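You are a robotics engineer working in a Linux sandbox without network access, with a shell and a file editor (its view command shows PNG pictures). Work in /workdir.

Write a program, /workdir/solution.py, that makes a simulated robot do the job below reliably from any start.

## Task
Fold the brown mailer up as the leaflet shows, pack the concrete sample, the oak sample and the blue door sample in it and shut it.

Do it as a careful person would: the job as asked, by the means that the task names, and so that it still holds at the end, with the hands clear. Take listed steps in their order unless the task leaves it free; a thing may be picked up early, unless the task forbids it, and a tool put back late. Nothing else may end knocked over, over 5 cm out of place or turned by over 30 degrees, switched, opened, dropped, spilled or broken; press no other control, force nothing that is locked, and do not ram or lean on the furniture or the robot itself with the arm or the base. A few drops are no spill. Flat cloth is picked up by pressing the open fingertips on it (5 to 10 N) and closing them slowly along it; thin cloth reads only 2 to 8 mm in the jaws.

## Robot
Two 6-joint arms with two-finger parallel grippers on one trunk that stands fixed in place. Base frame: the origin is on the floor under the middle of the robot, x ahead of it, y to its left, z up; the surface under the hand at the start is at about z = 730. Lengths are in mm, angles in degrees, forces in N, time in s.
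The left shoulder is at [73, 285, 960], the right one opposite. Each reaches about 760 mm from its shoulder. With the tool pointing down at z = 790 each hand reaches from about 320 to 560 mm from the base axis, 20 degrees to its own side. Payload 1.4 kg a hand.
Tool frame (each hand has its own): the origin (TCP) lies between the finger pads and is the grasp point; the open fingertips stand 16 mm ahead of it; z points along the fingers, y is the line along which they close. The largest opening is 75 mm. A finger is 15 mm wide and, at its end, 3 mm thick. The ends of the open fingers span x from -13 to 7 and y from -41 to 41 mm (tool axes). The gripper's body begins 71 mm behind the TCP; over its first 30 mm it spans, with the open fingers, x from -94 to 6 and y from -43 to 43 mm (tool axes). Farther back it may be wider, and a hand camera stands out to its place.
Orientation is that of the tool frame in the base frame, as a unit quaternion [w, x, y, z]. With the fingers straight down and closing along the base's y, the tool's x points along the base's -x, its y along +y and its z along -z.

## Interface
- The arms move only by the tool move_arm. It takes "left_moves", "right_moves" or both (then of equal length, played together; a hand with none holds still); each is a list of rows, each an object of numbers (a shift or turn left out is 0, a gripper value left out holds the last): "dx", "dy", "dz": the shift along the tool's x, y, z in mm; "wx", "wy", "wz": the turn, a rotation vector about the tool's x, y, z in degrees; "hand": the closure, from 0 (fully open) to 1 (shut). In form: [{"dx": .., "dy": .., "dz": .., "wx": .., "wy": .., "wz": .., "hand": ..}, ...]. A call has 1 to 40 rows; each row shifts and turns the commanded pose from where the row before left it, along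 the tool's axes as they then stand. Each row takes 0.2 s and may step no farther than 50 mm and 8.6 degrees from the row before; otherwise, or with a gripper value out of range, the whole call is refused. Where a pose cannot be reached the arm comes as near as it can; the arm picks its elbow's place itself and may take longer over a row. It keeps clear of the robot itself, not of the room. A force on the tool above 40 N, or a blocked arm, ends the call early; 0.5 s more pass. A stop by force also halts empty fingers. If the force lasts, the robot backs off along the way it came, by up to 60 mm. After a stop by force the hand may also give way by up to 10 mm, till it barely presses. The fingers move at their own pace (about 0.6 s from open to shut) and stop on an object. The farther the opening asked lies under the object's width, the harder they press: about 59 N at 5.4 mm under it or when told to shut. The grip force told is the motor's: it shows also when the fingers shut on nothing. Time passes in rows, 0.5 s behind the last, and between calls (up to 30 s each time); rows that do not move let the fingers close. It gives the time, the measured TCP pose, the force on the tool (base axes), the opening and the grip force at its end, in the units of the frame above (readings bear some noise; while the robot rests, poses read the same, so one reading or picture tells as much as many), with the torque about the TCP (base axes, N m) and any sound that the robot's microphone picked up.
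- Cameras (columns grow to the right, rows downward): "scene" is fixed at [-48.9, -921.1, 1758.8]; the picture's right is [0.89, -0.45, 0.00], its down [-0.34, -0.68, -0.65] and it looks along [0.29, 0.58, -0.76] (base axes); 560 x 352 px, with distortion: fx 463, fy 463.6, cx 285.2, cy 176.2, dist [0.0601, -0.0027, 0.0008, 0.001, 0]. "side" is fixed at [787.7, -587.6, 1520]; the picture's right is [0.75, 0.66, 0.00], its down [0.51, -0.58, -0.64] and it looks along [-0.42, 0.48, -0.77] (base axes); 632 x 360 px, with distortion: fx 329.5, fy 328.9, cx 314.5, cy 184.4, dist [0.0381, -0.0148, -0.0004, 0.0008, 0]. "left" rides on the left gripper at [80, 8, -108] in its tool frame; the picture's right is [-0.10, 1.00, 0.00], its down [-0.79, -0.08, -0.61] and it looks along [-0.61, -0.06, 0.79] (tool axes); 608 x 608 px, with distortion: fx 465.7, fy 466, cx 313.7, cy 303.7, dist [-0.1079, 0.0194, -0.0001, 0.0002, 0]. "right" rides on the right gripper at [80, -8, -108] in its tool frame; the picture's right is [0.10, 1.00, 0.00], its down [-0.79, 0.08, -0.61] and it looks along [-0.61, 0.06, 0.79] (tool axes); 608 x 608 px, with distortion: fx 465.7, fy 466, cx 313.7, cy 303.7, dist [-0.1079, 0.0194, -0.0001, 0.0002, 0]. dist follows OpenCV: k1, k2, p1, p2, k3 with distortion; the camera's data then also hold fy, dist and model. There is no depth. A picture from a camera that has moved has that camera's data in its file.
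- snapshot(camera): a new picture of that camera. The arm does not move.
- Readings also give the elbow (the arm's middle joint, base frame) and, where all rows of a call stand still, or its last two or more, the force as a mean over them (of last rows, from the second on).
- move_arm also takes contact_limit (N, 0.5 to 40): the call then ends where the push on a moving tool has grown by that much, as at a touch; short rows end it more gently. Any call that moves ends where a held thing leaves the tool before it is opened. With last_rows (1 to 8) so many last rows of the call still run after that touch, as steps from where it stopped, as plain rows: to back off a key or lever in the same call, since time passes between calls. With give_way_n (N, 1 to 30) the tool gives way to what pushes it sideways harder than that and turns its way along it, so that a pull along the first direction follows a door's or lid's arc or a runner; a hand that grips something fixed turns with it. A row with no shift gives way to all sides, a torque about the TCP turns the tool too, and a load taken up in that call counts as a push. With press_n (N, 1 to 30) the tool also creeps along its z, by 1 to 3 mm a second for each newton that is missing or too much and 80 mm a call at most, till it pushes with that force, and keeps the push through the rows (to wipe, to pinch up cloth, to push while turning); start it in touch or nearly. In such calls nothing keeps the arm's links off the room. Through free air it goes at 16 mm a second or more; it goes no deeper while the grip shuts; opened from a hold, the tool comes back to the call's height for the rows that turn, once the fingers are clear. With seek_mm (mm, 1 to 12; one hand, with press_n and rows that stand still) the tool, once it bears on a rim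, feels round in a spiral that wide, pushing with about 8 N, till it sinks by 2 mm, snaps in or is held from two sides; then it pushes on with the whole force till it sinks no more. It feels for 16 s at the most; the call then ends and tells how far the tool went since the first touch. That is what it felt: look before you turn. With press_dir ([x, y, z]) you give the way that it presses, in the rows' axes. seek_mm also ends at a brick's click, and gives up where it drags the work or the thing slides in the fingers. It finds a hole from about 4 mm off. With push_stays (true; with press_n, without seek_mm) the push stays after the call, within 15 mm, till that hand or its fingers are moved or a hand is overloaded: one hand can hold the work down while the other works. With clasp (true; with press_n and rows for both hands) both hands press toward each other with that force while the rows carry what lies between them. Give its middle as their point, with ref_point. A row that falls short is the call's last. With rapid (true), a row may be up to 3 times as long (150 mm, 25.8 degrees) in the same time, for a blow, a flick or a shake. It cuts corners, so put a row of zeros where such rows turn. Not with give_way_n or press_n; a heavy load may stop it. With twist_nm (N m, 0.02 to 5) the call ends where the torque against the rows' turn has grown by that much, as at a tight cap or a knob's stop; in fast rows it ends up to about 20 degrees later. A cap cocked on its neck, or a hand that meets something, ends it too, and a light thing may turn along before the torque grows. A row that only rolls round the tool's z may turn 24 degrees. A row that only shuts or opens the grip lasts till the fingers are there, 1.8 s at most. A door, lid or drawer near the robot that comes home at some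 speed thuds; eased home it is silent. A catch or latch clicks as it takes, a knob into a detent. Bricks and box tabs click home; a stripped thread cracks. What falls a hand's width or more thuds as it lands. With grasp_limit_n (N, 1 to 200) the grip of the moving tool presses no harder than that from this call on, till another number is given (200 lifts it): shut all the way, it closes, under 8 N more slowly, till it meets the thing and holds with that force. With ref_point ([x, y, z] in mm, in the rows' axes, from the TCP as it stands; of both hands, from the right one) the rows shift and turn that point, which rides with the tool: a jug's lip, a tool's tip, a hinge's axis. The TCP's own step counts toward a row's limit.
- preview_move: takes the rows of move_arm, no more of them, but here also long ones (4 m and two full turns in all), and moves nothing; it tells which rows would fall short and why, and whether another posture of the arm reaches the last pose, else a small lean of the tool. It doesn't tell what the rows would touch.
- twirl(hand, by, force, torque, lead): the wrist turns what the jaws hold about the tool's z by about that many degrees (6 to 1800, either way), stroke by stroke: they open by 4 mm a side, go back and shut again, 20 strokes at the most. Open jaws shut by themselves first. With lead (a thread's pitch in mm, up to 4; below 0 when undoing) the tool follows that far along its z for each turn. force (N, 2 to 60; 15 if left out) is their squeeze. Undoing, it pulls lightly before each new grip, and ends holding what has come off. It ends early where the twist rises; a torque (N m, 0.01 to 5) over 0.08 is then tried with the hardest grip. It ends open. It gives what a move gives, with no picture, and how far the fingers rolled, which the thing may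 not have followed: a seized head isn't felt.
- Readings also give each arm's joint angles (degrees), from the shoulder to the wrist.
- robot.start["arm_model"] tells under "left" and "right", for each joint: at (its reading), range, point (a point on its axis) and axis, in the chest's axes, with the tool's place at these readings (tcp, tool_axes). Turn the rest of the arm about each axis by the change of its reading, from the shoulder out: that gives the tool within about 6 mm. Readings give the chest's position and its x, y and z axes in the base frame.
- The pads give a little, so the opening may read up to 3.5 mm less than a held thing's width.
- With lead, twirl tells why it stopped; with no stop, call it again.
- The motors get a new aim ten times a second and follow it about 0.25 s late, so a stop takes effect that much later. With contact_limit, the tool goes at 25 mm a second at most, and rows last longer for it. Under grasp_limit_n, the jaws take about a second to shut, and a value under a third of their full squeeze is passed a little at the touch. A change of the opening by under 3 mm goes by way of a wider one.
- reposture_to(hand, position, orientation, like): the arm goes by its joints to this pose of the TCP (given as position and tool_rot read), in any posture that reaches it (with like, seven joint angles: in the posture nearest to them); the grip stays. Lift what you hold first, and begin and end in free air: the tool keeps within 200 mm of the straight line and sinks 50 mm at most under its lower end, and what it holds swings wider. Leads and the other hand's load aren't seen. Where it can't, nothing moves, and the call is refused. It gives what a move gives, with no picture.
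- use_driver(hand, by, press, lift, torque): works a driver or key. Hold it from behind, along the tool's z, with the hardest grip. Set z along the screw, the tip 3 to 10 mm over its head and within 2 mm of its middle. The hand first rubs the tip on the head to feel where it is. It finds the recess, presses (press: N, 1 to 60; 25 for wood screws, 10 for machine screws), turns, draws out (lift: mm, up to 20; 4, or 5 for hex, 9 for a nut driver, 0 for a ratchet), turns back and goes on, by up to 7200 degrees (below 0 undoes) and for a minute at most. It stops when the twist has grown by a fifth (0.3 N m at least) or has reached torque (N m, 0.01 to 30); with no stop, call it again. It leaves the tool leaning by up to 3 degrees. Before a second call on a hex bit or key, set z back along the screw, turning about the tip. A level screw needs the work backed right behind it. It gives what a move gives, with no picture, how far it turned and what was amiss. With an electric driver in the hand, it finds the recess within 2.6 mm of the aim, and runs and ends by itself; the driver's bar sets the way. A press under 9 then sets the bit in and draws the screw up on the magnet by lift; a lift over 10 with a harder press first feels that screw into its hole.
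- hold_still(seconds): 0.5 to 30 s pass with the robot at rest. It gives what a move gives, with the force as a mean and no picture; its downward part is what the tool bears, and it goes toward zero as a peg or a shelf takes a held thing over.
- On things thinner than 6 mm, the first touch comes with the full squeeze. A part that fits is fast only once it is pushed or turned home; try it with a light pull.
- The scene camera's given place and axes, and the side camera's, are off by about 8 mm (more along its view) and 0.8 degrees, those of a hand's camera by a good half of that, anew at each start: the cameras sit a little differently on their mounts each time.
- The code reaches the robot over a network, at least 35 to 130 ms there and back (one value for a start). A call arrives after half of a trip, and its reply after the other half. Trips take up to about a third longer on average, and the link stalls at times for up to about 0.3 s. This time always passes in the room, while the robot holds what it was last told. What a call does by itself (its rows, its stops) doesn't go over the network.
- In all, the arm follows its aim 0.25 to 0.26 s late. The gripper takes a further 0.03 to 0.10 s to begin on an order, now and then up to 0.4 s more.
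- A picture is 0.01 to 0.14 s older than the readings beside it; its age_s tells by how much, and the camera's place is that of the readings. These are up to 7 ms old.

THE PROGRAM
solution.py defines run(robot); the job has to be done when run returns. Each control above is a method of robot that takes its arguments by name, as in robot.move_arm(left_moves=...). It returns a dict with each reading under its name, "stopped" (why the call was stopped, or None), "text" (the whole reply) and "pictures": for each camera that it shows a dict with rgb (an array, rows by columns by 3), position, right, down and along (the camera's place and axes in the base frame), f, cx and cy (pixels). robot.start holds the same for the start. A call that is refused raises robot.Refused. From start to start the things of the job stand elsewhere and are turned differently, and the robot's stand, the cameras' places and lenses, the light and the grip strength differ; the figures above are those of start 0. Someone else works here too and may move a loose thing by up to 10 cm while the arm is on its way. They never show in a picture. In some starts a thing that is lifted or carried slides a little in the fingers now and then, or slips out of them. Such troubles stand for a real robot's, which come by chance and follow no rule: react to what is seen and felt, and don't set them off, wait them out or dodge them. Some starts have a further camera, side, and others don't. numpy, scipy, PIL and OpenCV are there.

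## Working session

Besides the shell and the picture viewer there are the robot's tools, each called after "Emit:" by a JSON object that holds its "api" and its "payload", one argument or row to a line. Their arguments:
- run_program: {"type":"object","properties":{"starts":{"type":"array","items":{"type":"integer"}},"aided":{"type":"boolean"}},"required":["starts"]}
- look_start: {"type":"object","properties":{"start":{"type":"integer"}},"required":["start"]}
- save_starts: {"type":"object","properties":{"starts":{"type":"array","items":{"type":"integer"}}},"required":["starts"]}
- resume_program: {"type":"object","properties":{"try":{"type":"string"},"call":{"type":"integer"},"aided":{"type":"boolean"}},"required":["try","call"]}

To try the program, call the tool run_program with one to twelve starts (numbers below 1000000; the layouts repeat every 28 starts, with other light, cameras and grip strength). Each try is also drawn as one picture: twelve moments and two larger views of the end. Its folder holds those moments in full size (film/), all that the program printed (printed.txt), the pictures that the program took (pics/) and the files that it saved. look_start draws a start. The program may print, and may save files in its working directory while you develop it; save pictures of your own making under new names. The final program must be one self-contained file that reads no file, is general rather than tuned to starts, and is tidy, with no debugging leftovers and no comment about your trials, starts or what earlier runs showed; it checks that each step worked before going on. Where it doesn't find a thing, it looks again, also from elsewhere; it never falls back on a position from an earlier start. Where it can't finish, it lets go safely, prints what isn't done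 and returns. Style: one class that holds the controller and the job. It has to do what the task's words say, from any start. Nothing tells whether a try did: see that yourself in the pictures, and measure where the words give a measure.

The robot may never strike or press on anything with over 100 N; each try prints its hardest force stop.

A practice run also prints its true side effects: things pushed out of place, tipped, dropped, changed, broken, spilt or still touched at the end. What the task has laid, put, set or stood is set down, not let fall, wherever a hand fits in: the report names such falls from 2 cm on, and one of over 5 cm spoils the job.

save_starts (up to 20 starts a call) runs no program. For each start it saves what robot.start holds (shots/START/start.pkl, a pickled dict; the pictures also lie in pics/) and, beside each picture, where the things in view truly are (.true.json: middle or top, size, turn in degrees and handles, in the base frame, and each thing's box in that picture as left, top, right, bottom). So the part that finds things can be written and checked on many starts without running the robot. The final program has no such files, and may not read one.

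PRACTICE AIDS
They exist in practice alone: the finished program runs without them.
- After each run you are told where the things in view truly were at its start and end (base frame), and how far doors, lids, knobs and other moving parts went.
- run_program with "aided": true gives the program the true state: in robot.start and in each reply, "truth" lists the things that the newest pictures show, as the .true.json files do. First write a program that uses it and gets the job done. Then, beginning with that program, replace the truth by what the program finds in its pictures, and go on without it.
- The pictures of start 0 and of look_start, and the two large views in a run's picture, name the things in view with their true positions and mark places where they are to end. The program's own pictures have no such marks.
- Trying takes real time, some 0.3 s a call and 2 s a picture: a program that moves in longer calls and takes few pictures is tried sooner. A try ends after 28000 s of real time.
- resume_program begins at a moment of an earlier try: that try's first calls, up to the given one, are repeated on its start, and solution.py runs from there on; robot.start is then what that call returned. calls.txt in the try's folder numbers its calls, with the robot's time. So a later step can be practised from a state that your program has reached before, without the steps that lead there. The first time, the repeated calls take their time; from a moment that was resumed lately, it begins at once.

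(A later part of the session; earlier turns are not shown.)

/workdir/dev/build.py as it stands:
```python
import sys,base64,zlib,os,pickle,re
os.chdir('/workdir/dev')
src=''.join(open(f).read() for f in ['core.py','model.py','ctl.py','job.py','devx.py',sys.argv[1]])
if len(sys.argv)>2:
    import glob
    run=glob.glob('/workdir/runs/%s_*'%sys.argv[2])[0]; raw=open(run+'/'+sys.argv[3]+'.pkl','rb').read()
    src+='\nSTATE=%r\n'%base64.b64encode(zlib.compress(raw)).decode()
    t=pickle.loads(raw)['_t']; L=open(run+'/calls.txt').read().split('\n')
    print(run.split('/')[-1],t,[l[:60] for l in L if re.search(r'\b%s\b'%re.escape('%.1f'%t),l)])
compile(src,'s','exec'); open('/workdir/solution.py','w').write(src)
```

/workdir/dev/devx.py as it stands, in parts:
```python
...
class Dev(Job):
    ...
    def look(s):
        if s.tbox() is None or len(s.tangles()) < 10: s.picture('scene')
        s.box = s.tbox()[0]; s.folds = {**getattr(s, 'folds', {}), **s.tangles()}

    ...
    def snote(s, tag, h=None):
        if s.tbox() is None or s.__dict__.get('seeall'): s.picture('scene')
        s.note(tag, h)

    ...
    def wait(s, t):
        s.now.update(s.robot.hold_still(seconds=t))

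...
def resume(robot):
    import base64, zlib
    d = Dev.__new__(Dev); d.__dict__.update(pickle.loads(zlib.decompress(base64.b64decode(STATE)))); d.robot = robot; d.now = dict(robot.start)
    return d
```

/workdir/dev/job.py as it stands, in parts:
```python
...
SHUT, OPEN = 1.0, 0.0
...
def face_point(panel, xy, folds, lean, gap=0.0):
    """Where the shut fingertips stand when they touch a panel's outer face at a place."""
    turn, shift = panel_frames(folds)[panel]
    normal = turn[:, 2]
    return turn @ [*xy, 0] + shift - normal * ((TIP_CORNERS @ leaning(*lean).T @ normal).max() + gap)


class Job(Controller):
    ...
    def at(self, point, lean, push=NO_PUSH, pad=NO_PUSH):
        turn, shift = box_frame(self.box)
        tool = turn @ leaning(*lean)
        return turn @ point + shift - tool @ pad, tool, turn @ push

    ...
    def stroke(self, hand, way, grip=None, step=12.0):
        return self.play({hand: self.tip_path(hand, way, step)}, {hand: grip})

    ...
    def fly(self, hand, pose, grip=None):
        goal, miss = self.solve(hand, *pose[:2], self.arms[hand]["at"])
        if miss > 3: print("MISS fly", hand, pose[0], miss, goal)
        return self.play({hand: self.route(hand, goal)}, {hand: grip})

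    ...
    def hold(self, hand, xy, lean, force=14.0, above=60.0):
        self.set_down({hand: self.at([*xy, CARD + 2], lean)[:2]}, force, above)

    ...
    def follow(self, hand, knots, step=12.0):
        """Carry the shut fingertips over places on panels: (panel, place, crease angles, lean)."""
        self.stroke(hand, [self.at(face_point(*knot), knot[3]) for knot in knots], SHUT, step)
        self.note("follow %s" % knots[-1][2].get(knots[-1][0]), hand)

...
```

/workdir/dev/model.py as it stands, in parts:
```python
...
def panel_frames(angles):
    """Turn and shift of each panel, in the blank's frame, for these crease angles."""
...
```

Emit:
{"api": "resume_program", "payload": {
  "try": "033_start17",
  "call": 261,
  "aided": true
}}

```text
start 17: the program crashed; ended at 560 s after 39 calls; force stops 1, the hardest at 48 N; side effects: sample mailer is still touched; sample mailer right inner is still touched; picture: runs/035_start17/film.png
truly, at the start (base frame, mm): brown mailer middle [497.0, -192.0, 731.0], turned 170.0 degrees; concrete sample middle [383.0, 34.0, 738.0], turned -111.0 degrees; brown mailer inside top [496.0, -196.0, 733.0], turned 170.0 degrees; oak sample middle [540.0, 173.0, 738.0], turned -31.0 degrees; blue door sample middle [514.0, 70.0, 738.0], turned 167.0 degrees; soap pump middle [390.0, 425.0, 778.0], turned -90.0 degrees; swivel spout middle [509.0, 387.0, 842.0], turned 50.0 degrees; soap pump flange middle [320.0, 425.0, 760.0], turned -90.0 degrees; spout bush middle [300.0, 325.0, 747.0], turned -90.0 degrees; spout trim ring middle [370.0, 325.0, 736.0], turned -90.0 degrees; soap nozzle middle [461.0, 311.0, 742.0], turned 80.0 degrees; brown mailer right inner wall middle [281.0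, -154.0, 731.0], turned to 0.0 degrees (shut 90.0, open 0.0); brown mailer right wall top middle [320.0, -161.0, 731.0], turned to 0.0 degrees (shut 90.0, open 0.0); brown mailer right outer wall middle [359.0, -168.0, 731.0], turned to 0.0 degrees (shut 90.0, open 0.0); brown mailer right front ear middle [388.0, -75.0, 731.0], turned to -0.0 degrees (shut 90.0, open 0.0); brown mailer right back ear middle [355.0, -265.0, 731.0], turned to 0.0 degrees (shut 90.0, open 0.0)
truly, at the end (base frame, mm): brown mailer middle [432.0, -88.0, 731.0], turned -90.0 degrees; concrete sample middle [371.0, 196.0, 738.0], turned -95.0 degrees; oak sample middle [564.0, 200.0, 738.0], turned -45.0 degrees; blue door sample middle [461.0, 214.0, 738.0], turned 147.0 degrees; brown mailer right wall top middle [433.0, -177.0, 806.0], turned to 18.1 degrees (shut 90.0, open 0.0); brown mailer right inner wall middle [433.0, -140.0, 804.0], turned to 70.5 degrees (shut 90.0, open 0.0); brown mailer right outer wall middle [433.0, -185.0, 768.0], turned to 100.3 degrees (shut 90.0, open 0.0); brown mailer left front ear middle [379.0, 15.0, 775.0], turned to 82.2 degrees (shut 90.0, open 0.0); brown mailer right front ear middle [378.0, -176.0, 774.0], turned to 116.4 degrees (shut 90.0, open 0.0); brown mailer left outer wall middle [431.0, 52.0, 732.0], turned to 0.1 degrees (shut 90.0, open 0.0); brown mailer left back ear middle [488.0, 15.0, 776.0], turned to 83.5 degrees (shut 90.0, open 0.0); brown mailer right back ear middle [491.0, -179.0, 775.0], turned to 109.2 degrees (shut 90.0, open 0.0); brown mailer front wall middle [355.0, -89.0, 764.0], turned to 63.6 degrees (shut 90.0, open 0.0); brown mailer left wall top middle [431.0, 91.0, 732.0], turned to 0.7 degrees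 (shut 90.0, open 0.0); brown mailer back wall middle [513.0, -88.0, 763.0], turned to 57.9 degrees (shut 90.0, open 0.0); brown mailer left inner wall middle [431.0, 131.0, 733.0], turned to 0.6 degrees (shut 90.0, open 0.0)
truly, parts that move: brown mailer right inner wall turns from 90 (shut) to 0 (open) degrees: 0 at the start, 0 to 77.8 on the way, 70.5 at the end; brown mailer right wall top turns from 90 (shut) to 0 (open) degrees: 0 at the start, 0 to 31.9 on the way, 18.1 at the end; brown mailer right outer wall turns from 90 (shut) to 0 (open) degrees: 0 at the start, 0 to 100.3 on the way, 100.3 at the end; brown mailer right front ear turns from 90 (shut) to 0 (open) degrees: -0 at the start, -0 to 116.6 on the way, 116.4 at the end; brown mailer right back ear turns from 90 (shut) to 0 (open) degrees: 0 at the start, 0 to 109.2 on the way, 109.2 at the end; brown mailer front wall turns from 90 (shut) to 0 (open) degrees: 71 at the start, 63.6 to 71 on the way, 63.6 at the end; brown mailer left front ear turns from 90 (shut) to 0 (open) degrees: 82.3 at the start, 82.2 to 82.3 on the way, 82.2 at the end; brown mailer back wall turns from 90 (shut) to 0 (open) degrees: 56.1 at the start, 56.1 to 57.9 on the way, 57.9 at the end
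route left 0 0
edge height 1.4708005196337623
in t522 r(2 -211 5) e(-0 4 1) F(5 -11 3) lid=0 
arc t525 r(2 -200 29) e(-0 3 -2) F(-2 -10 6) Ri=26 Rt=14 
off t528 r(2 -235 64) e(0 -4 -1) F(0 -1 -1) Ri=9 Rt=0 
edge height 11.941771783044342
in t532 r(1 -209 7) e(-1 5 1) F(-1 -14 2) Ri=10 
arc t535 r(1 -200 26) e(-1 4 -2) F(0 -9 6) Ri=30 Rt=11 
off t539 r(1 -235 61) e(-1 -3 -0) F(-0 -0 -1) Ri=11 Rt=0 
edge height 14.999412456198883
DUMP peeledright t540 Lfe=82 Ri=11 Lbe=84 front=71 back=56 Rfe=82 Rbe=86 
under t546 r(-8 -242 3) e(-0 -5 -1) F(-3 -1 1) Ri=12 Rbe=0 
fork (50, 9, 21, 48, 0) t550 r(-8 -174 116) e(-1 -5 -2) F(-0 -0 -1) Ri=22 Rt=9 Ro=45 Rbe=86 
fork (86, 8, 22, 42, 40) t552 r(-8 -105 121) e(-1 -3 1) F(3 -2 0) Ri=19 Rt=7 front=70 Ro=86 Rfe=88 Rbe=87 
fork (86, 14, 40, 27, 75) t554 r(-8 -103 105) e(-2 -2 2) F(2 -1 2) Ri=24 Rt=11 Ro=93 Rfe=98 Rbe=95 
fork (86, 20, 68, 10, 75) t555 r(-8 -90 87) e(-0 -1 3) F(-2 -0 2) Ri=35 Rt=32 Ro=97 Rfe=109 Rbe=104 
fork (87, 28, 92, 0, 68) t556 r(-10 -87 73) e(-2 1 15) F(-0 -5 27) Rt=13 Ri=78 Rfe=110 Rbe=103 front=69 
DUMP forked t558 Rt=14 Ri=77 Ro=99 Lfe=82 Rfe=113 Lbe=84 Rbe=106 front=67 back=57 
Traceback (most recent call last):
  File "solution.py", line 962, in run
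    d.glide('right', [d.fork('right', *row)]); d.wait(.5); d.snote('fork %s' % (row,), 'right'); print(d.now['right_grip_width'], d.now['right_grasp_force'])
    ~~~~~~~^^^^^^^^^^^^^^^^^^^^^^^^^^^^^^^^^^
  File "solution.py", line 829, in glide
    self.play({hand: path}, {hand: grips})
    ~~~~~~~~~^^^^^^^^^^^^^^^^^^^^^^^^^^^^^
  File "solution.py", line 426, in play
    raise Setback(reply["stopped"] or "a pose was out of reach")
<run_path>.Setback: stopped in row 3 (right hand): the force on the tool passed its limit at 48 N (the readings are from after the stop); the commanded pose is now the measured one
```

```bash
cd /workdir/dev; cat > x.py <<'E'


def run(robot):
    d = resume(robot); d.seeall = True; d.look()
    d.hold('right', (30, -45), (-40, 15, 255), 14)
    lean = (42, 5, 270); Y = 25
    K = lambda a: ('front', (-121, Y), dict(front=a), lean)
    d.fly('left', d.at(face_point(*K(70), gap=25), lean), SHUT)
    d.follow('left', [K(70), K(90), K(110), K(125), K(140)])
    for F, a in ((8, 143), (16, 148), (24, 153), (31, 160)):
        n = panel_frames(dict(front=a))['front'][0][:, 2]
        d.stroke('left', [d.at(face_point(*K(a)), lean, F * n)]); d.wait(1); d.snote('F%d' % F, 'left')
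    d.wait(10); d.snote('dwell', 'left')
    d.follow('left', [K(140), K(125), K(105), K(85), K(60)]); d.wait(3); d.snote('rest', 'left')
E
python build.py x.py 030 front
```

```text
030_start17 281.6 ['144 281.6 s hold_still']
```

Emit:
{"api": "resume_program", "payload": {
  "try": "030_start17",
  "call": 144,
  "aided": true
}}

```text
start 17: the program crashed; ended at 287 s after 5 calls; force stops 0; side effects: sample mailer is still touched; picture: runs/036_start17/film.png
truly, at the start (base frame, mm): brown mailer middle [497.0, -192.0, 731.0], turned 170.0 degrees; concrete sample middle [383.0, 34.0, 738.0], turned -111.0 degrees; brown mailer inside top [496.0, -196.0, 733.0], turned 170.0 degrees; oak sample middle [540.0, 173.0, 738.0], turned -31.0 degrees; blue door sample middle [514.0, 70.0, 738.0], turned 167.0 degrees; soap pump middle [390.0, 425.0, 778.0], turned -90.0 degrees; swivel spout middle [509.0, 387.0, 842.0], turned 50.0 degrees; soap pump flange middle [320.0, 425.0, 760.0], turned -90.0 degrees; spout bush middle [300.0, 325.0, 747.0], turned -90.0 degrees; spout trim ring middle [370.0, 325.0, 736.0], turned -90.0 degrees; soap nozzle middle [461.0, 311.0, 742.0], turned 80.0 degrees; brown mailer right inner wall middle [281.0, -154.0, 731.0], turned to 0.0 degrees (shut 90.0, open 0.0); brown mailer right wall top middle [320.0, -161.0, 731.0], turned to 0.0 degrees (shut 90.0, open 0.0); brown mailer right outer wall middle [359.0, -168.0, 731.0], turned to 0.0 degrees (shut 90.0, open 0.0); brown mailer right front ear middle [388.0, -75.0, 731.0], turned to -0.0 degrees (shut 90.0, open 0.0); brown mailer right back ear middle [355.0, -265.0, 731.0], turned to 0.0 degrees (shut 90.0, open 0.0)
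truly, at the end (base frame, mm): brown mailer middle [452.0, -93.0, 731.0], turned 156.0 degrees; concrete sample middle [371.0, 193.0, 738.0], turned -98.0 degrees; brown mailer inside top [450.0, -97.0, 733.0], turned 156.0 degrees; oak sample middle [554.0, 219.0, 738.0], turned -45.0 degrees; blue door sample middle [476.0, 188.0, 738.0], turned 168.0 degrees; brown mailer front wall middle [481.0, -26.0, 766.0], turned to 70.4 degrees (shut 90.0, open 0.0); brown mailer back wall middle [412.0, -183.0, 731.0], turned to 0.0 degrees (shut 90.0, open 0.0); brown mailer right back ear middle [296.0, -130.0, 732.0], turned to 0.1 degrees (shut 90.0, open 0.0); brown mailer right outer wall middle [324.0, -36.0, 732.0], turned to 0.0 degrees (shut 90.0, open 0.0); brown mailer left front ear middle [598.0, -77.0, 765.0], turned to -0.9 degrees (shut 90.0, open 0.0); brown mailer right wall top middle [287.0, -20.0, 732.0], turned to -0.0 degrees (shut 90.0, open 0.0); brown mailer right front ear middle [365.0, 26.0, 764.0], turned to -0.9 degrees (shut 90.0, open 0.0); brown mailer lid middle [373.0, -271.0, 732.0], turned to 0.1 degrees (shut 90.0, open 0.0); brown mailer right lid wing middle [264.0, -223.0, 732.0], turned to 0.5 degrees (shut 90.0, open 0.0); brown mailer right inner wall middle [251.0, -4.0, 732.0], turned to -0.0 degrees (shut 90.0, open 0.0); brown mailer left back ear middle [529.0, -233.0, 732.0], turned to 0.1 degrees (shut 90.0, open 0.0)
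truly, parts that move: brown mailer right inner wall turns from 90 (shut) to 0 (open) degrees: 0 at the start, 0 to 0 on the way, -0 at the end; brown mailer right wall top turns from 90 (shut) to 0 (open) degrees: 0 at the start, 0 to 0 on the way, -0 at the end; brown mailer right outer wall turns from 90 (shut) to 0 (open) degrees: 0 at the start, 0 to 0 on the way, 0 at the end; brown mailer right front ear turns from 90 (shut) to 0 (open) degrees: -0 at the start, -0.9 to -0 on the way, -0.9 at the end; brown mailer right back ear turns from 90 (shut) to 0 (open) degrees: 0 at the start, 0 to 0.1 on the way, 0.1 at the end; brown mailer back wall turns from 90 (shut) to 0 (open) degrees: -0 at the start, -0 to -0 on the way, 0 at the end; brown mailer front wall turns from 90 (shut) to 0 (open) degrees: 70.4 at the start, 70.4 to 70.4 on the way, 70.4 at the end; brown mailer right lid wing turns from 90 (shut) to 0 (open) degrees: 0.5 at the start, 0.5 to 0.5 on the way, 0.5 at the end
MISS fly left [519.1  -3.6 777.6] 15.51423240223155 [20.9 79.2 28.5 62.5 47.7  1.4]
MISS left [506.  -7. 780.] 5.8 [22. 82. 22. 66. 48.  2.]
MISS left [508. -16. 783.] 17.7 [23. 79. 29. 64. 48.  2.]
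MISS left [510. -25. 786.] 27.6 [23. 79. 29. 65. 48.  2.]
MISS left [505. -34. 789.] 28.1 [24. 91.  4. 78. 48.  3.]
MISS left [501. -44. 791.] 27.4 [25. 90.  4. 77. 48.  4.]
MISS left [497. -53. 790.] 26.7 [26. 90.  4. 76. 48.  6.]
MISS left [493. -63. 788.] 26.1 [28. 91.  4. 75. 48.  7.]
MISS left [490. -70. 785.] 25.6 [28. 91.  4. 74. 48.  8.]
MISS left [487. -76. 782.] 25.3 [29. 91.  4. 73. 48.  9.]
MISS left [484. -82. 776.] 25.0 [30. 92.  4. 72. 48. 10.]
MISS left [482. -87. 771.] 24.7 [30. 92.  4. 71. 49. 11.]
SHORT ["left hand out of reach, approached as far as the arm can: row 1 (row 1: the arm can't take that pose from this posture; short by 6.0 mm and 1.0 degrees)"]
Traceback (most recent call last):
  File "solution.py", line 964, in run
    d.follow('left', [K(70), K(90), K(110), K(125), K(140)])
    ~~~~~~~~^^^^^^^^^^^^^^^^^^^^^^^^^^^^^^^^^^^^^^^^^^^^^^^^
  File "solution.py", line 731, in follow
    self.stroke(hand, [self.at(face_point(*knot), knot[3]) for knot in knots], SHUT, step)
    ~~~~~~~~~~~^^^^^^^^^^^^^^^^^^^^^^^^^^^^^^^^^^^^^^^^^^^^^^^^^^^^^^^^^^^^^^^^^^^^^^^^^^^
  File "solution.py", line 561, in stroke
    return self.play({hand: self.tip_path(hand, way, step)}, {hand: grip})
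           ~~~~~~~~~^^^^^^^^^^^^^^^^^^^^^^^^^^^^^^^^^^^^^^^^^^^^^^^^^^^^^^
  File "solution.py", line 426, in play
    raise Setback(reply["stopped"] or "a pose was out of reach")
<run_path>.Setback: a pose was out of reach
```

```bash
cd /workdir/dev; ls -la; wc -l *.py; cat x.py; cat build.py
```

```text
total 192
drwxr-xr-x 2 agent agent  4096 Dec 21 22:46 .
drwxr-xr-x 7 agent agent  4096 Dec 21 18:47 ..
-rw-r--r-- 1 agent agent  1989 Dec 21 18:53 base.py
-rw-r--r-- 1 agent agent   614 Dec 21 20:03 build.py
-rw-r--r-- 1 agent agent  1271 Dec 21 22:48 c.py
-rw-r--r-- 1 agent agent   690 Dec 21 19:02 cal1.py
-rw-r--r-- 1 agent agent  2577 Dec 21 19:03 cal2.py
-rw-r--r-- 1 agent agent  3420 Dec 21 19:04 cal3.py
-rw-r--r-- 1 agent agent  7927 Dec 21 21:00 core.py
-rw-r--r-- 1 agent agent  9179 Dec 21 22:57 ctl.py
-rw-r--r-- 1 agent agent  5260 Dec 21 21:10 devx.py
-rw-r--r-- 1 agent agent  2268 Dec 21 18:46 e1.py
-rw-r--r-- 1 agent agent  1827 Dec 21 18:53 e2.py
-rw-r--r-- 1 agent agent    64 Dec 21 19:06 e3.py
-rw-r--r-- 1 agent agent  1082 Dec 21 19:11 e4.py
-rw-r--r-- 1 agent agent  1077 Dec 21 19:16 e5.py
-rw-r--r-- 1 agent agent  1375 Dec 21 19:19 e6.py
-rw-r--r-- 1 agent agent  1443 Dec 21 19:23 e7.py
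-rw-r--r-- 1 agent agent   908 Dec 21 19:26 e8.py
-rw-r--r-- 1 agent agent   675 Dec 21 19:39 e9.py
-rw-r--r-- 1 agent agent  4001 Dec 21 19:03 flat.py
-rw-r--r-- 1 agent agent 11658 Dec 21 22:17 geo.py
-rw-r--r-- 1 agent agent 17920 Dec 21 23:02 job.py
-rw-r--r-- 1 agent agent   433 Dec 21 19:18 k1.py
-rw-r--r-- 1 agent agent   836 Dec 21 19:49 k2.py
-rw-r--r-- 1 agent agent  1933 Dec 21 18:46 kin.py
-rw-r--r-- 1 agent agent  1083 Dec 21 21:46 lay.py
-rw-r--r-- 1 agent agent  7478 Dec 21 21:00 model.py
-rw-r--r-- 1 agent agent   732 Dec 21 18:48 mont.py
-rw-r--r-- 1 agent agent   511 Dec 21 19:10 o1.py
-rw-r--r-- 1 agent agent   277 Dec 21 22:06 off.py
-rw-r--r-- 1 agent agent   799 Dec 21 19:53 p1.py
-rw-r--r-- 1 agent agent   329 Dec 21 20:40 p2.py
-rw-r--r-- 1 agent agent   723 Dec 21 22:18 p3.py
-rw-r--r-- 1 agent agent  2303 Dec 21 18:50 vis.py
-rw-r--r-- 1 agent agent   696 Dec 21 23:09 x.py
-rw-r--r-- 1 agent agent  1102 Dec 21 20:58 x_front.py
   33 base.py
   10 build.py
   16 c.py
   16 cal1.py
   44 cal2.py
   55 cal3.py
  196 core.py
  174 ctl.py
   95 devx.py
   35 e1.py
   31 e2.py
    4 e3.py
   18 e4.py
   18 e5.py
   22 e6.py
   24 e7.py
   15 e8.py
   13 e9.py
   57 flat.py
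  162 geo.py
  335 job.py
   12 k1.py
   17 k2.py
   40 kin.py
   20 lay.py
  155 model.py
   15 mont.py
    8 o1.py
    4 off.py
    9 p1.py
    6 p2.py
    9 p3.py
   35 vis.py
   14 x.py
   18 x_front.py
 1735 total


def run(robot):
    d = resume(robot); d.seeall = True; d.look()
    d.hold('right', (30, -45), (-40, 15, 255), 14)
    lean = (42, 5, 270); Y = 25
    K = lambda a: ('front', (-121, Y), dict(front=a), lean)
    d.fly('left', d.at(face_point(*K(70), gap=25), lean), SHUT)
    d.follow('left', [K(70), K(90), K(110), K(125), K(140)])
    for F, a in ((8, 143), (16, 148), (24, 153), (31, 160)):
        n = panel_frames(dict(front=a))['front'][0][:, 2]
        d.stroke('left', [d.at(face_point(*K(a)), lean, F * n)]); d.wait(1); d.snote('F%d' % F, 'left')
    d.wait(10); d.snote('dwell', 'left')
    d.follow('left', [K(140), K(125), K(105), K(85), K(60)]); d.wait(3); d.snote('rest', 'left')
import sys,base64,zlib,os,pickle,re
os.chdir('/workdir/dev')
src=''.join(open(f).read() for f in ['core.py','model.py','ctl.py','job.py','devx.py',sys.argv[1]])
if len(sys.argv)>2:
    import glob
    run=glob.glob('/workdir/runs/%s_*'%sys.argv[2])[0]; raw=open(run+'/'+sys.argv[3]+'.pkl','rb').read()
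    src+='\nSTATE=%r\n'%base64.b64encode(zlib.compress(raw)).decode()
    t=pickle.loads(raw)['_t']; L=open(run+'/calls.txt').read().split('\n')
    print(run.split('/')[-1],t,[l[:60] for l in L if re.search(r'\b%s\b'%re.escape('%.1f'%t),l)])
compile(src,'s','exec'); open('/workdir/solution.py','w').write(src)
```

```bash
cd /workdir/dev; cat core.py model.py
```

```text
import numpy as np
import cv2
from scipy.ndimage import gaussian_filter, map_coordinates
from scipy.spatial.distance import cdist
from scipy.spatial.transform import Rotation

HANDS = ("left", "right")
JOINTS = [0, 1, 3, 4, 5, 6]
TABLE = 730.0
CARD = 3.0
TIP = np.array([0.0, 0.0, 16.0])
EX, EY, EZ = np.eye(3)


def unit(v):
    v = np.asarray(v, float)
    return v / np.linalg.norm(v)


def rot(axis, degrees):
    x, y, z = axis
    k = np.array([[0, -z, y], [z, 0, -x], [-y, x, 0]])
    a = np.radians(degrees)
    return np.eye(3) + np.sin(a) * k + (1 - np.cos(a)) * (k @ k)


def from_rotvec(v):
    angle = np.linalg.norm(v)
    return rot(np.asarray(v) / angle, angle) if angle > 1e-12 else np.eye(3)


def to_rotvec(m):
    v = np.array([m[2, 1] - m[1, 2], m[0, 2] - m[2, 0], m[1, 0] - m[0, 1]]) / 2
    s, c = np.linalg.norm(v), (np.trace(m) - 1) / 2
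    if c < -0.9:
        return np.degrees(Rotation.from_matrix(m).as_rotvec())
    return np.degrees(v * (np.arctan2(s, c) / s if s > 1e-12 else 1.0))


def from_quat(q):
    return Rotation.from_quat([q[1], q[2], q[3], q[0]]).as_matrix()


def nearest_rotation(m):
    u, _, v = np.linalg.svd(m)
    return u @ v


def tool_axes(z, x):
    """The tool orientation whose fingers point along z, with the camera's side toward x."""
    z = unit(z)
    x = unit(np.asarray(x, float) - z * np.dot(x, z))
    return np.column_stack([x, np.cross(z, x), z])


def leaning(toward_x, toward_y, camera):
    """Fingers down, their ends leaning by these angles, with the camera's side at this bearing."""
    z = unit([np.tan(np.radians(toward_x)), np.tan(np.radians(toward_y)), -1])
    side = rot(EZ, camera) @ EX
    return tool_axes(z, side - (z - EZ) * (z @ side) / (1 - z[2]))


def wrap(degrees):
    return (degrees + 180) % 360 - 180


def cross(a, b):
    return np.stack([a[..., 1] * b[..., 2] - a[..., 2] * b[..., 1],
                     a[..., 2] * b[..., 0] - a[..., 0] * b[..., 2],
                     a[..., 0] * b[..., 1] - a[..., 1] * b[..., 0]], -1)


# Errors of an arm: joint zeros (6), camera turn and shift (3, 3), base turn and shift (3, 3),
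# joint give per N m of weight (6).
ERROR_MEAN = np.r_[np.zeros(18), 0, 0.035, 0.015, 0.3, 0.45, 0.1]
ERROR_SPREAD = np.r_[0.6, 0.8, 0.7, 2.0, 2.0, 3.0, [0.4] * 3, [3.5] * 3, 0.5, 1.0, 0.1, [15.0] * 3,
                     0.001, 0.015, 0.02, 0.15, 0.25, 0.1]
PLAY = np.array([0, 0, 0, 0.11, 0.1, 0.05])
SOFTNESS = 1 / np.array([5.0, 5.3, 6.0, 0.32, 0.23, 0.19])
LINK_KG = np.array([1.3, 0.9, 0.45, 0.4, 0.65])


def make_arm(model, chest):
    axes = np.array(model["axis"])[JOINTS]
    return dict(at=np.array(model["at"])[JOINTS], range=np.array(model["range"])[JOINTS],
                point=np.array(model["point"])[JOINTS] + chest,
                axis=axes / np.linalg.norm(axes, axis=1)[:, None],
                tcp=np.array(model["tcp"]) + chest,
                tool=nearest_rotation(np.array(model["tool_axes"]).T), error=ERROR_MEAN.copy())


def forward(arm, q):
    """TCP, tool axes, joint points and joint axes as the motors would read them."""
    turn, shift = np.eye(3), np.zeros(3)
    points, axes = np.empty((6, 3)), np.empty((6, 3))
    for k in range(6):
        points[k], axes[k] = turn @ arm["point"][k] + shift, turn @ arm["axis"][k]
        turn = turn @ rot(arm["axis"][k], q[k] - arm["at"][k])
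        shift = points[k] - turn @ arm["point"][k]
    return turn @ arm["tcp"] + shift, turn @ arm["tool"], points, axes


def weight_torque(tcp, tool, points, axes):
    centres = np.vstack([(points[1:4] + points[2:5]) / 2, points[5], tcp + tool @ [-40, 0, -95]])
    torque = np.zeros(6)
    for k, (kg, centre) in enumerate(zip(LINK_KG, centres)):
        arm, axis = centre - points[:k + 2], axes[:k + 2]
        torque[:k + 2] -= 9.81e-3 * kg * (axis[:, 0] * arm[:, 1] - axis[:, 1] * arm[:, 0])
    return torque


def true_forward(arm, q, error=None):
    """As forward, but where the arm really is."""
    e = arm["error"] if error is None else error
    torque = weight_torque(*forward(arm, q))
    tcp, tool, points, axes = forward(arm, q + e[:6] + e[18:24] * torque + PLAY * np.tanh(torque / 0.03))
    turn = from_rotvec(e[12:15])
    shift = arm["point"][0] + e[15:18] - turn @ arm["point"][0]
    return turn @ tcp + shift, turn @ tool, points @ turn.T + shift, axes @ turn.T


# Balls that cover a hand: their middles in the tool's axes, from the shut fingertips, and their radii.
HAND_BALLS = np.array([[1, 0, -6, 6], [-7, 0, -22, 14], [-17, 0, -45, 23], [-55, 0, -70, 25],
                       [-18, 22, -93, 28], [-18, -22, -93, 28], [-70, 22, -93, 28], [-70, -22, -93, 28],
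                       [-44, 0, -135, 33], [-44, 0, -182, 38], [15, 0, -132, 14], [45, 0, -132, 14],
                       [86, 0, -131, 26]], float)


def arm_balls(arm, q):
    """Balls (x, y, z, radius) that cover the hand, the forearm and the upper arm."""
    tcp, tool, points, _ = true_forward(arm, q)
    steps = np.linspace(0, 1, 5)[:, None]
    fore = np.vstack([points[2] + (points[3] - points[2]) * steps, points[4]])
    upper = np.vstack([points[0], points[1] + (points[2] - points[1]) * steps[:4]])
    return (np.c_[(HAND_BALLS[:, :3] + TIP) @ tool.T + tcp, HAND_BALLS[:, 3]],
            np.c_[fore, np.full(len(fore), 42)], np.c_[upper, np.full(len(upper), 42)])


def gaps(balls, others):
    """How far each ball stays from the nearest of the others."""
    return (cdist(balls[:, :3], others[:, :3]) - others[:, 3]).min(1) - balls[:, 3]


def inverse(arm, tcp, tool, seed, model=true_forward, steps=40):
    """Joint readings that bring the tool to a pose, and what is left over in mm."""
    q = np.array(seed, float)
    low, high = arm["range"][:, 0] + 1.5, arm["range"][:, 1] - 1.5
    for _ in range(steps):
        at, axes_now, points, axes = model(arm, q)
        miss = np.r_[tcp - at, 120 * np.radians(to_rotvec(tool @ axes_now.T))]
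        if np.linalg.norm(miss) < 0.05:
            break
        jac = np.vstack([cross(axes, at - points).T, 120 * axes.T])
        pull = jac.T @ miss
        jac[:, ((q <= low) & (pull < 0)) | ((q >= high) & (pull > 0))] = 0
        step = np.degrees(np.linalg.solve(jac.T @ jac + 30 * np.eye(6), jac.T @ miss))
        if np.abs(step).max() < 0.002:
            break
        q = np.clip(q + step * min(1, 25 / np.abs(step).max()), low, high)
    return q, np.linalg.norm(miss)


def make_camera(picture):
    return dict(rgb=picture.get("rgb"), at=np.array(picture["position"], float),
                axes=nearest_rotation(np.column_stack([picture["right"], picture["down"], picture["along"]])),
                f=np.array([picture["f"], picture.get("fy", picture["f"])]),
                c=np.array([picture["cx"], picture["cy"]]),
                dist=np.array(picture.get("dist", np.zeros(5)), float))


def project(cam, points):
    local = (np.asarray(points, float) - cam["at"]) @ cam["axes"]
    depth = np.maximum(local[..., 2], 1e-3)
    x, y = local[..., 0] / depth, local[..., 1] / depth
    k1, k2, p1, p2, k3 = cam["dist"]
    r2 = np.minimum(x * x + y * y, 1.8)
    gain = 1 + r2 * (k1 + r2 * (k2 + r2 * k3))
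    return np.stack([x * gain + 2 * p1 * x * y + p2 * (r2 + 2 * x * x),
                     y * gain + p1 * (r2 + 2 * y * y) + 2 * p2 * x * y], -1) * cam["f"] + cam["c"]


def rays(cam, pixels):
    k = np.array([[cam["f"][0], 0, cam["c"][0]], [0, cam["f"][1], cam["c"][1]], [0, 0, 1]])
    flat = cv2.undistortPoints(np.asarray(pixels, float).reshape(-1, 1, 2), k, cam["dist"]).reshape(-1, 2)
    return np.c_[flat, np.ones(len(flat))] @ cam["axes"].T


def on_level(cam, pixels, z):
    ray = rays(cam, pixels)
    return cam["at"] + ray * ((z - cam["at"][2]) / ray[:, 2])[:, None]


def moved(cam, x, about=None):
    turn = from_rotvec(x[:3])
    about = cam["at"] if about is None else about
    return dict(cam, axes=turn @ cam["axes"], at=about + turn @ (cam["at"] - about) + x[3:6])


# The blank, in its own frame: x from the floor's middle toward the lid, y to the left, z up from the table.
# Each panel: parent, a point on its crease, the crease's axis, and its outline while flat.
HINGE_Z = CARD / 2


def blank_panels():
    def both(half):
        return half + [(x, -y) for x, y in reversed(half)]

    panels = {
        "floor": (None, (0, 0), None, both([(-61.5, 103.4), (61.5, 103.4)])),
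        "front": ("floor", (-61.5, 0), EY, both([(-123.3, 1), (-126.5, 7.8), (-134.2, 11), (-134.2, 100),
                                                 (-61.5, 100)])),
        "back": ("floor", (61.5, 0), -EY, both([(61.5, 100), (134.3, 100)])),
        "lid": ("back", (134.3, 0), -EY, both([(134.3, 92.5), (254, 92.5)])),
        "tuck": ("lid", (254, 0), -EY, both([(254, 87.2), (296, 87.2), (308, 84), (316.5, 75.5), (319.7, 64)])),
    }
    ear = [(64.5, 100), (64.5, 152.4), (68.2, 156.4), (116.8, 156.4), (129.8, 131.9), (131.8, 100)]
    for side, s in (("left", 1), ("right", -1)):
        for name, parent, y, outline in (
                ("front ear", "front", 100, [(-x, y) for x, y in reversed(ear)]),
                ("back ear", "back", 100, ear),
                ("outer", "floor", 103.4, [(-62.6, 103.4), (-62.6, 176.2), (62.6, 176.2), (62.6, 103.4)]),
                ("top", side + " outer", 176.3, [(-58.6, 176.3), (-58.4, 183.3), (58.4, 183.3), (58.6, 176.3)]),
                ("inner", side + " top", 183.3, [(-58.4, 183.3), (-55.7, 252.9), (55.7, 252.9), (58.4, 183.3)]),
                ("wing", "lid", 92.5, [(136.5, 92.5), (137, 100.4), (148.8, 122.9), (165, 139.9), (186.5, 155.4),
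                                       (224.3, 155.4), (246, 92.5)])):
            panels[side + " " + name] = (parent, (0, s * y), s * EX, [(x, s * y) for x, y in outline][::s])
    return {name: dict(parent=parent, point=np.array([*point, HINGE_Z]), axis=axis, outline=np.array(outline, float))
            for name, (parent, point, axis, outline) in panels.items()}


PANELS = blank_panels()


def panel_frames(angles):
    """Turn and shift of each panel, in the blank's frame, for these crease angles."""
    frames = {}
    for name, panel in PANELS.items():
        if panel["parent"] is None:
            frames[name] = np.eye(3), np.zeros(3)
        else:
            turn, shift = frames[panel["parent"]]
            fold = turn @ rot(panel["axis"], angles.get(name, 0.0))
            frames[name] = fold, turn @ panel["point"] + shift - fold @ panel["point"]
    return frames


def panel_grid(outline, step=11.0):
    """Points on a panel's rim and within it."""
    rim = [a + (b - a) * u for a, b in zip(outline, np.roll(outline, -1, 0))
           for u in np.linspace(0, 1, int(np.linalg.norm(b - a) / step) + 1, endpoint=False)]
    low, high = outline.min(0) + step, outline.max(0)
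    within = [(x, y) for x in np.arange(low[0], high[0], step) for y in np.arange(low[1], high[1], step)
              if cv2.pointPolygonTest(outline.astype(np.float32), (x, y), True) > step / 2]
    return np.array([(x, y, HINGE_Z) for x, y in rim + within])


GRIDS = {name: panel_grid(panel["outline"]) for name, panel in PANELS.items()}


def card_points(pose, folds):
    turn, shift = box_frame(pose)
    return np.vstack([GRIDS[name] @ r.T + t for name, (r, t) in panel_frames(folds).items()]) @ turn.T + shift


def box_frame(pose):
    return rot(EZ, pose[2]), np.array([pose[0], pose[1], TABLE])


def flat_rim():
    """Points on the flat blank's outline, with their outward normals."""
    points, normals = [], []
    for panel in PANELS.values():
        outline = panel["outline"]
        for a, b in zip(outline, np.roll(outline, -1, 0)):
            length = np.linalg.norm(b - a)
            if length < 9:
                continue
            along = (b - a) / length
            normal = np.array([-along[1], along[0]])
            for point in a + along * np.linspace(2.5, length - 2.5, max(int(length / 4), 1))[:, None]:
                beyond = tuple(point + 5 * normal)
                covered = any(cv2.pointPolygonTest(p["outline"].astype(np.float32), beyond, True) > -1.5
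                              for p in PANELS.values())
                if not covered and not (abs(point[1]) > 250 and 18 < abs(point[0]) < 47):
                    points.append([*point, CARD])
                    normals.append([*normal, 0])
    return np.array(points), np.array(normals)


def brownness(rgb):
    f = rgb.astype(np.float32)
    return (f[..., 0] - f[..., 1]) / (f[..., 0] + f[..., 1] + 30)


def find_edges(cam, points, tangents, outward, reach):
    """Where the picture passes from card to mat near each point: pixel, normal and whether it was found."""
    if "brown" not in cam:
        cam["brown"] = gaussian_filter(brownness(cam["rgb"]), 0.7)
        cam["red"] = gaussian_filter(cam["rgb"][..., 0].astype(np.float32) - 0.75 * cam["rgb"][..., 1], 0.6)
    pixel = project(cam, points)
    along = project(cam, points + tangents) - pixel
    normal = np.c_[-along[:, 1], along[:, 0]]
    normal /= np.maximum(np.linalg.norm(normal, axis=1), 1e-9)[:, None]
    normal *= np.where(((project(cam, points + outward) - pixel) * normal).sum(1) < 0, -1, 1)[:, None]
    offsets = np.arange(-reach - 4, reach + 4.01, 0.5)
    line = pixel[:, None] + normal[:, None] * offsets[None, :, None]
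    brown, red = (map_coordinates(cam[k], [line[..., 1], line[..., 0]], order=1, cval=np.nan)
                  for k in ("brown", "red"))
    drop = red[:, 6:-10] - red[:, 10:-6]
    drop = np.where((brown[:, :-16] > 0.04) & (brown[:, 16:] < 0) & np.isfinite(drop), drop, 0)
    offsets = offsets[8:-8]
    best = np.argmax(drop * np.exp(-0.5 * (offsets / reach) ** 2), 1)
    rows = np.arange(len(best))
    found = (drop[rows, best] > 5) & (best > 0) & (best < len(offsets) - 1)
    best = np.clip(best, 1, len(offsets) - 2)
    before, peak, after = drop[rows, best - 1], drop[rows, best], drop[rows, best + 1]
    fine = np.clip(0.5 * (before - after) / np.minimum(before - 2 * peak + after, -1e-6), -0.5, 0.5)
    return pixel + normal * (offsets[best] + 0.5 * fine)[:, None], normal, found


def jacobian(function, x, step=0.01):
    value = function(x)
    return value, np.column_stack([(function(x + d) - value) / step for d in np.eye(len(x)) * step])


def place_camera(cam, pose, reaches, spread=(4.0, 20.0)):
    """Fit a camera's place to the flat blank lying at a pose. Gives the camera, its information and the match."""
    turn, shift = box_frame(pose)
    points, normals = RIM[0] @ turn.T + shift, RIM[1] @ turn.T
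    tangents = cross(normals, EZ)
    find_edges(cam, points[:1], tangents[:1], normals[:1], 1)
    x = np.zeros(6)
    for reach in reaches:
        target, normal, found = find_edges(moved(cam, x), points, tangents, normals, reach)
        if found.sum() < 20:
            return cam, None, 0
        scale = max(reach / 5, 0.5)
        prior = np.diag(np.repeat(1 / np.array(spread) ** 2, 3)) * 4 * scale ** 2

        def miss(x):
            return ((project(moved(cam, x), points[found]) - target[found]) * normal[found]).sum(1)

        for _ in range(4):
            error, jac = jacobian(miss, x)
            weight = 1 / (1 + (error / scale) ** 2)
            information = jac.T @ (jac * weight[:, None])
            x = x - np.linalg.solve(information + prior, jac.T @ (weight * error) + prior @ x)
    return moved(cam, x), information, int((np.abs(miss(x)) < 1).sum())


RIM = flat_rim()
```

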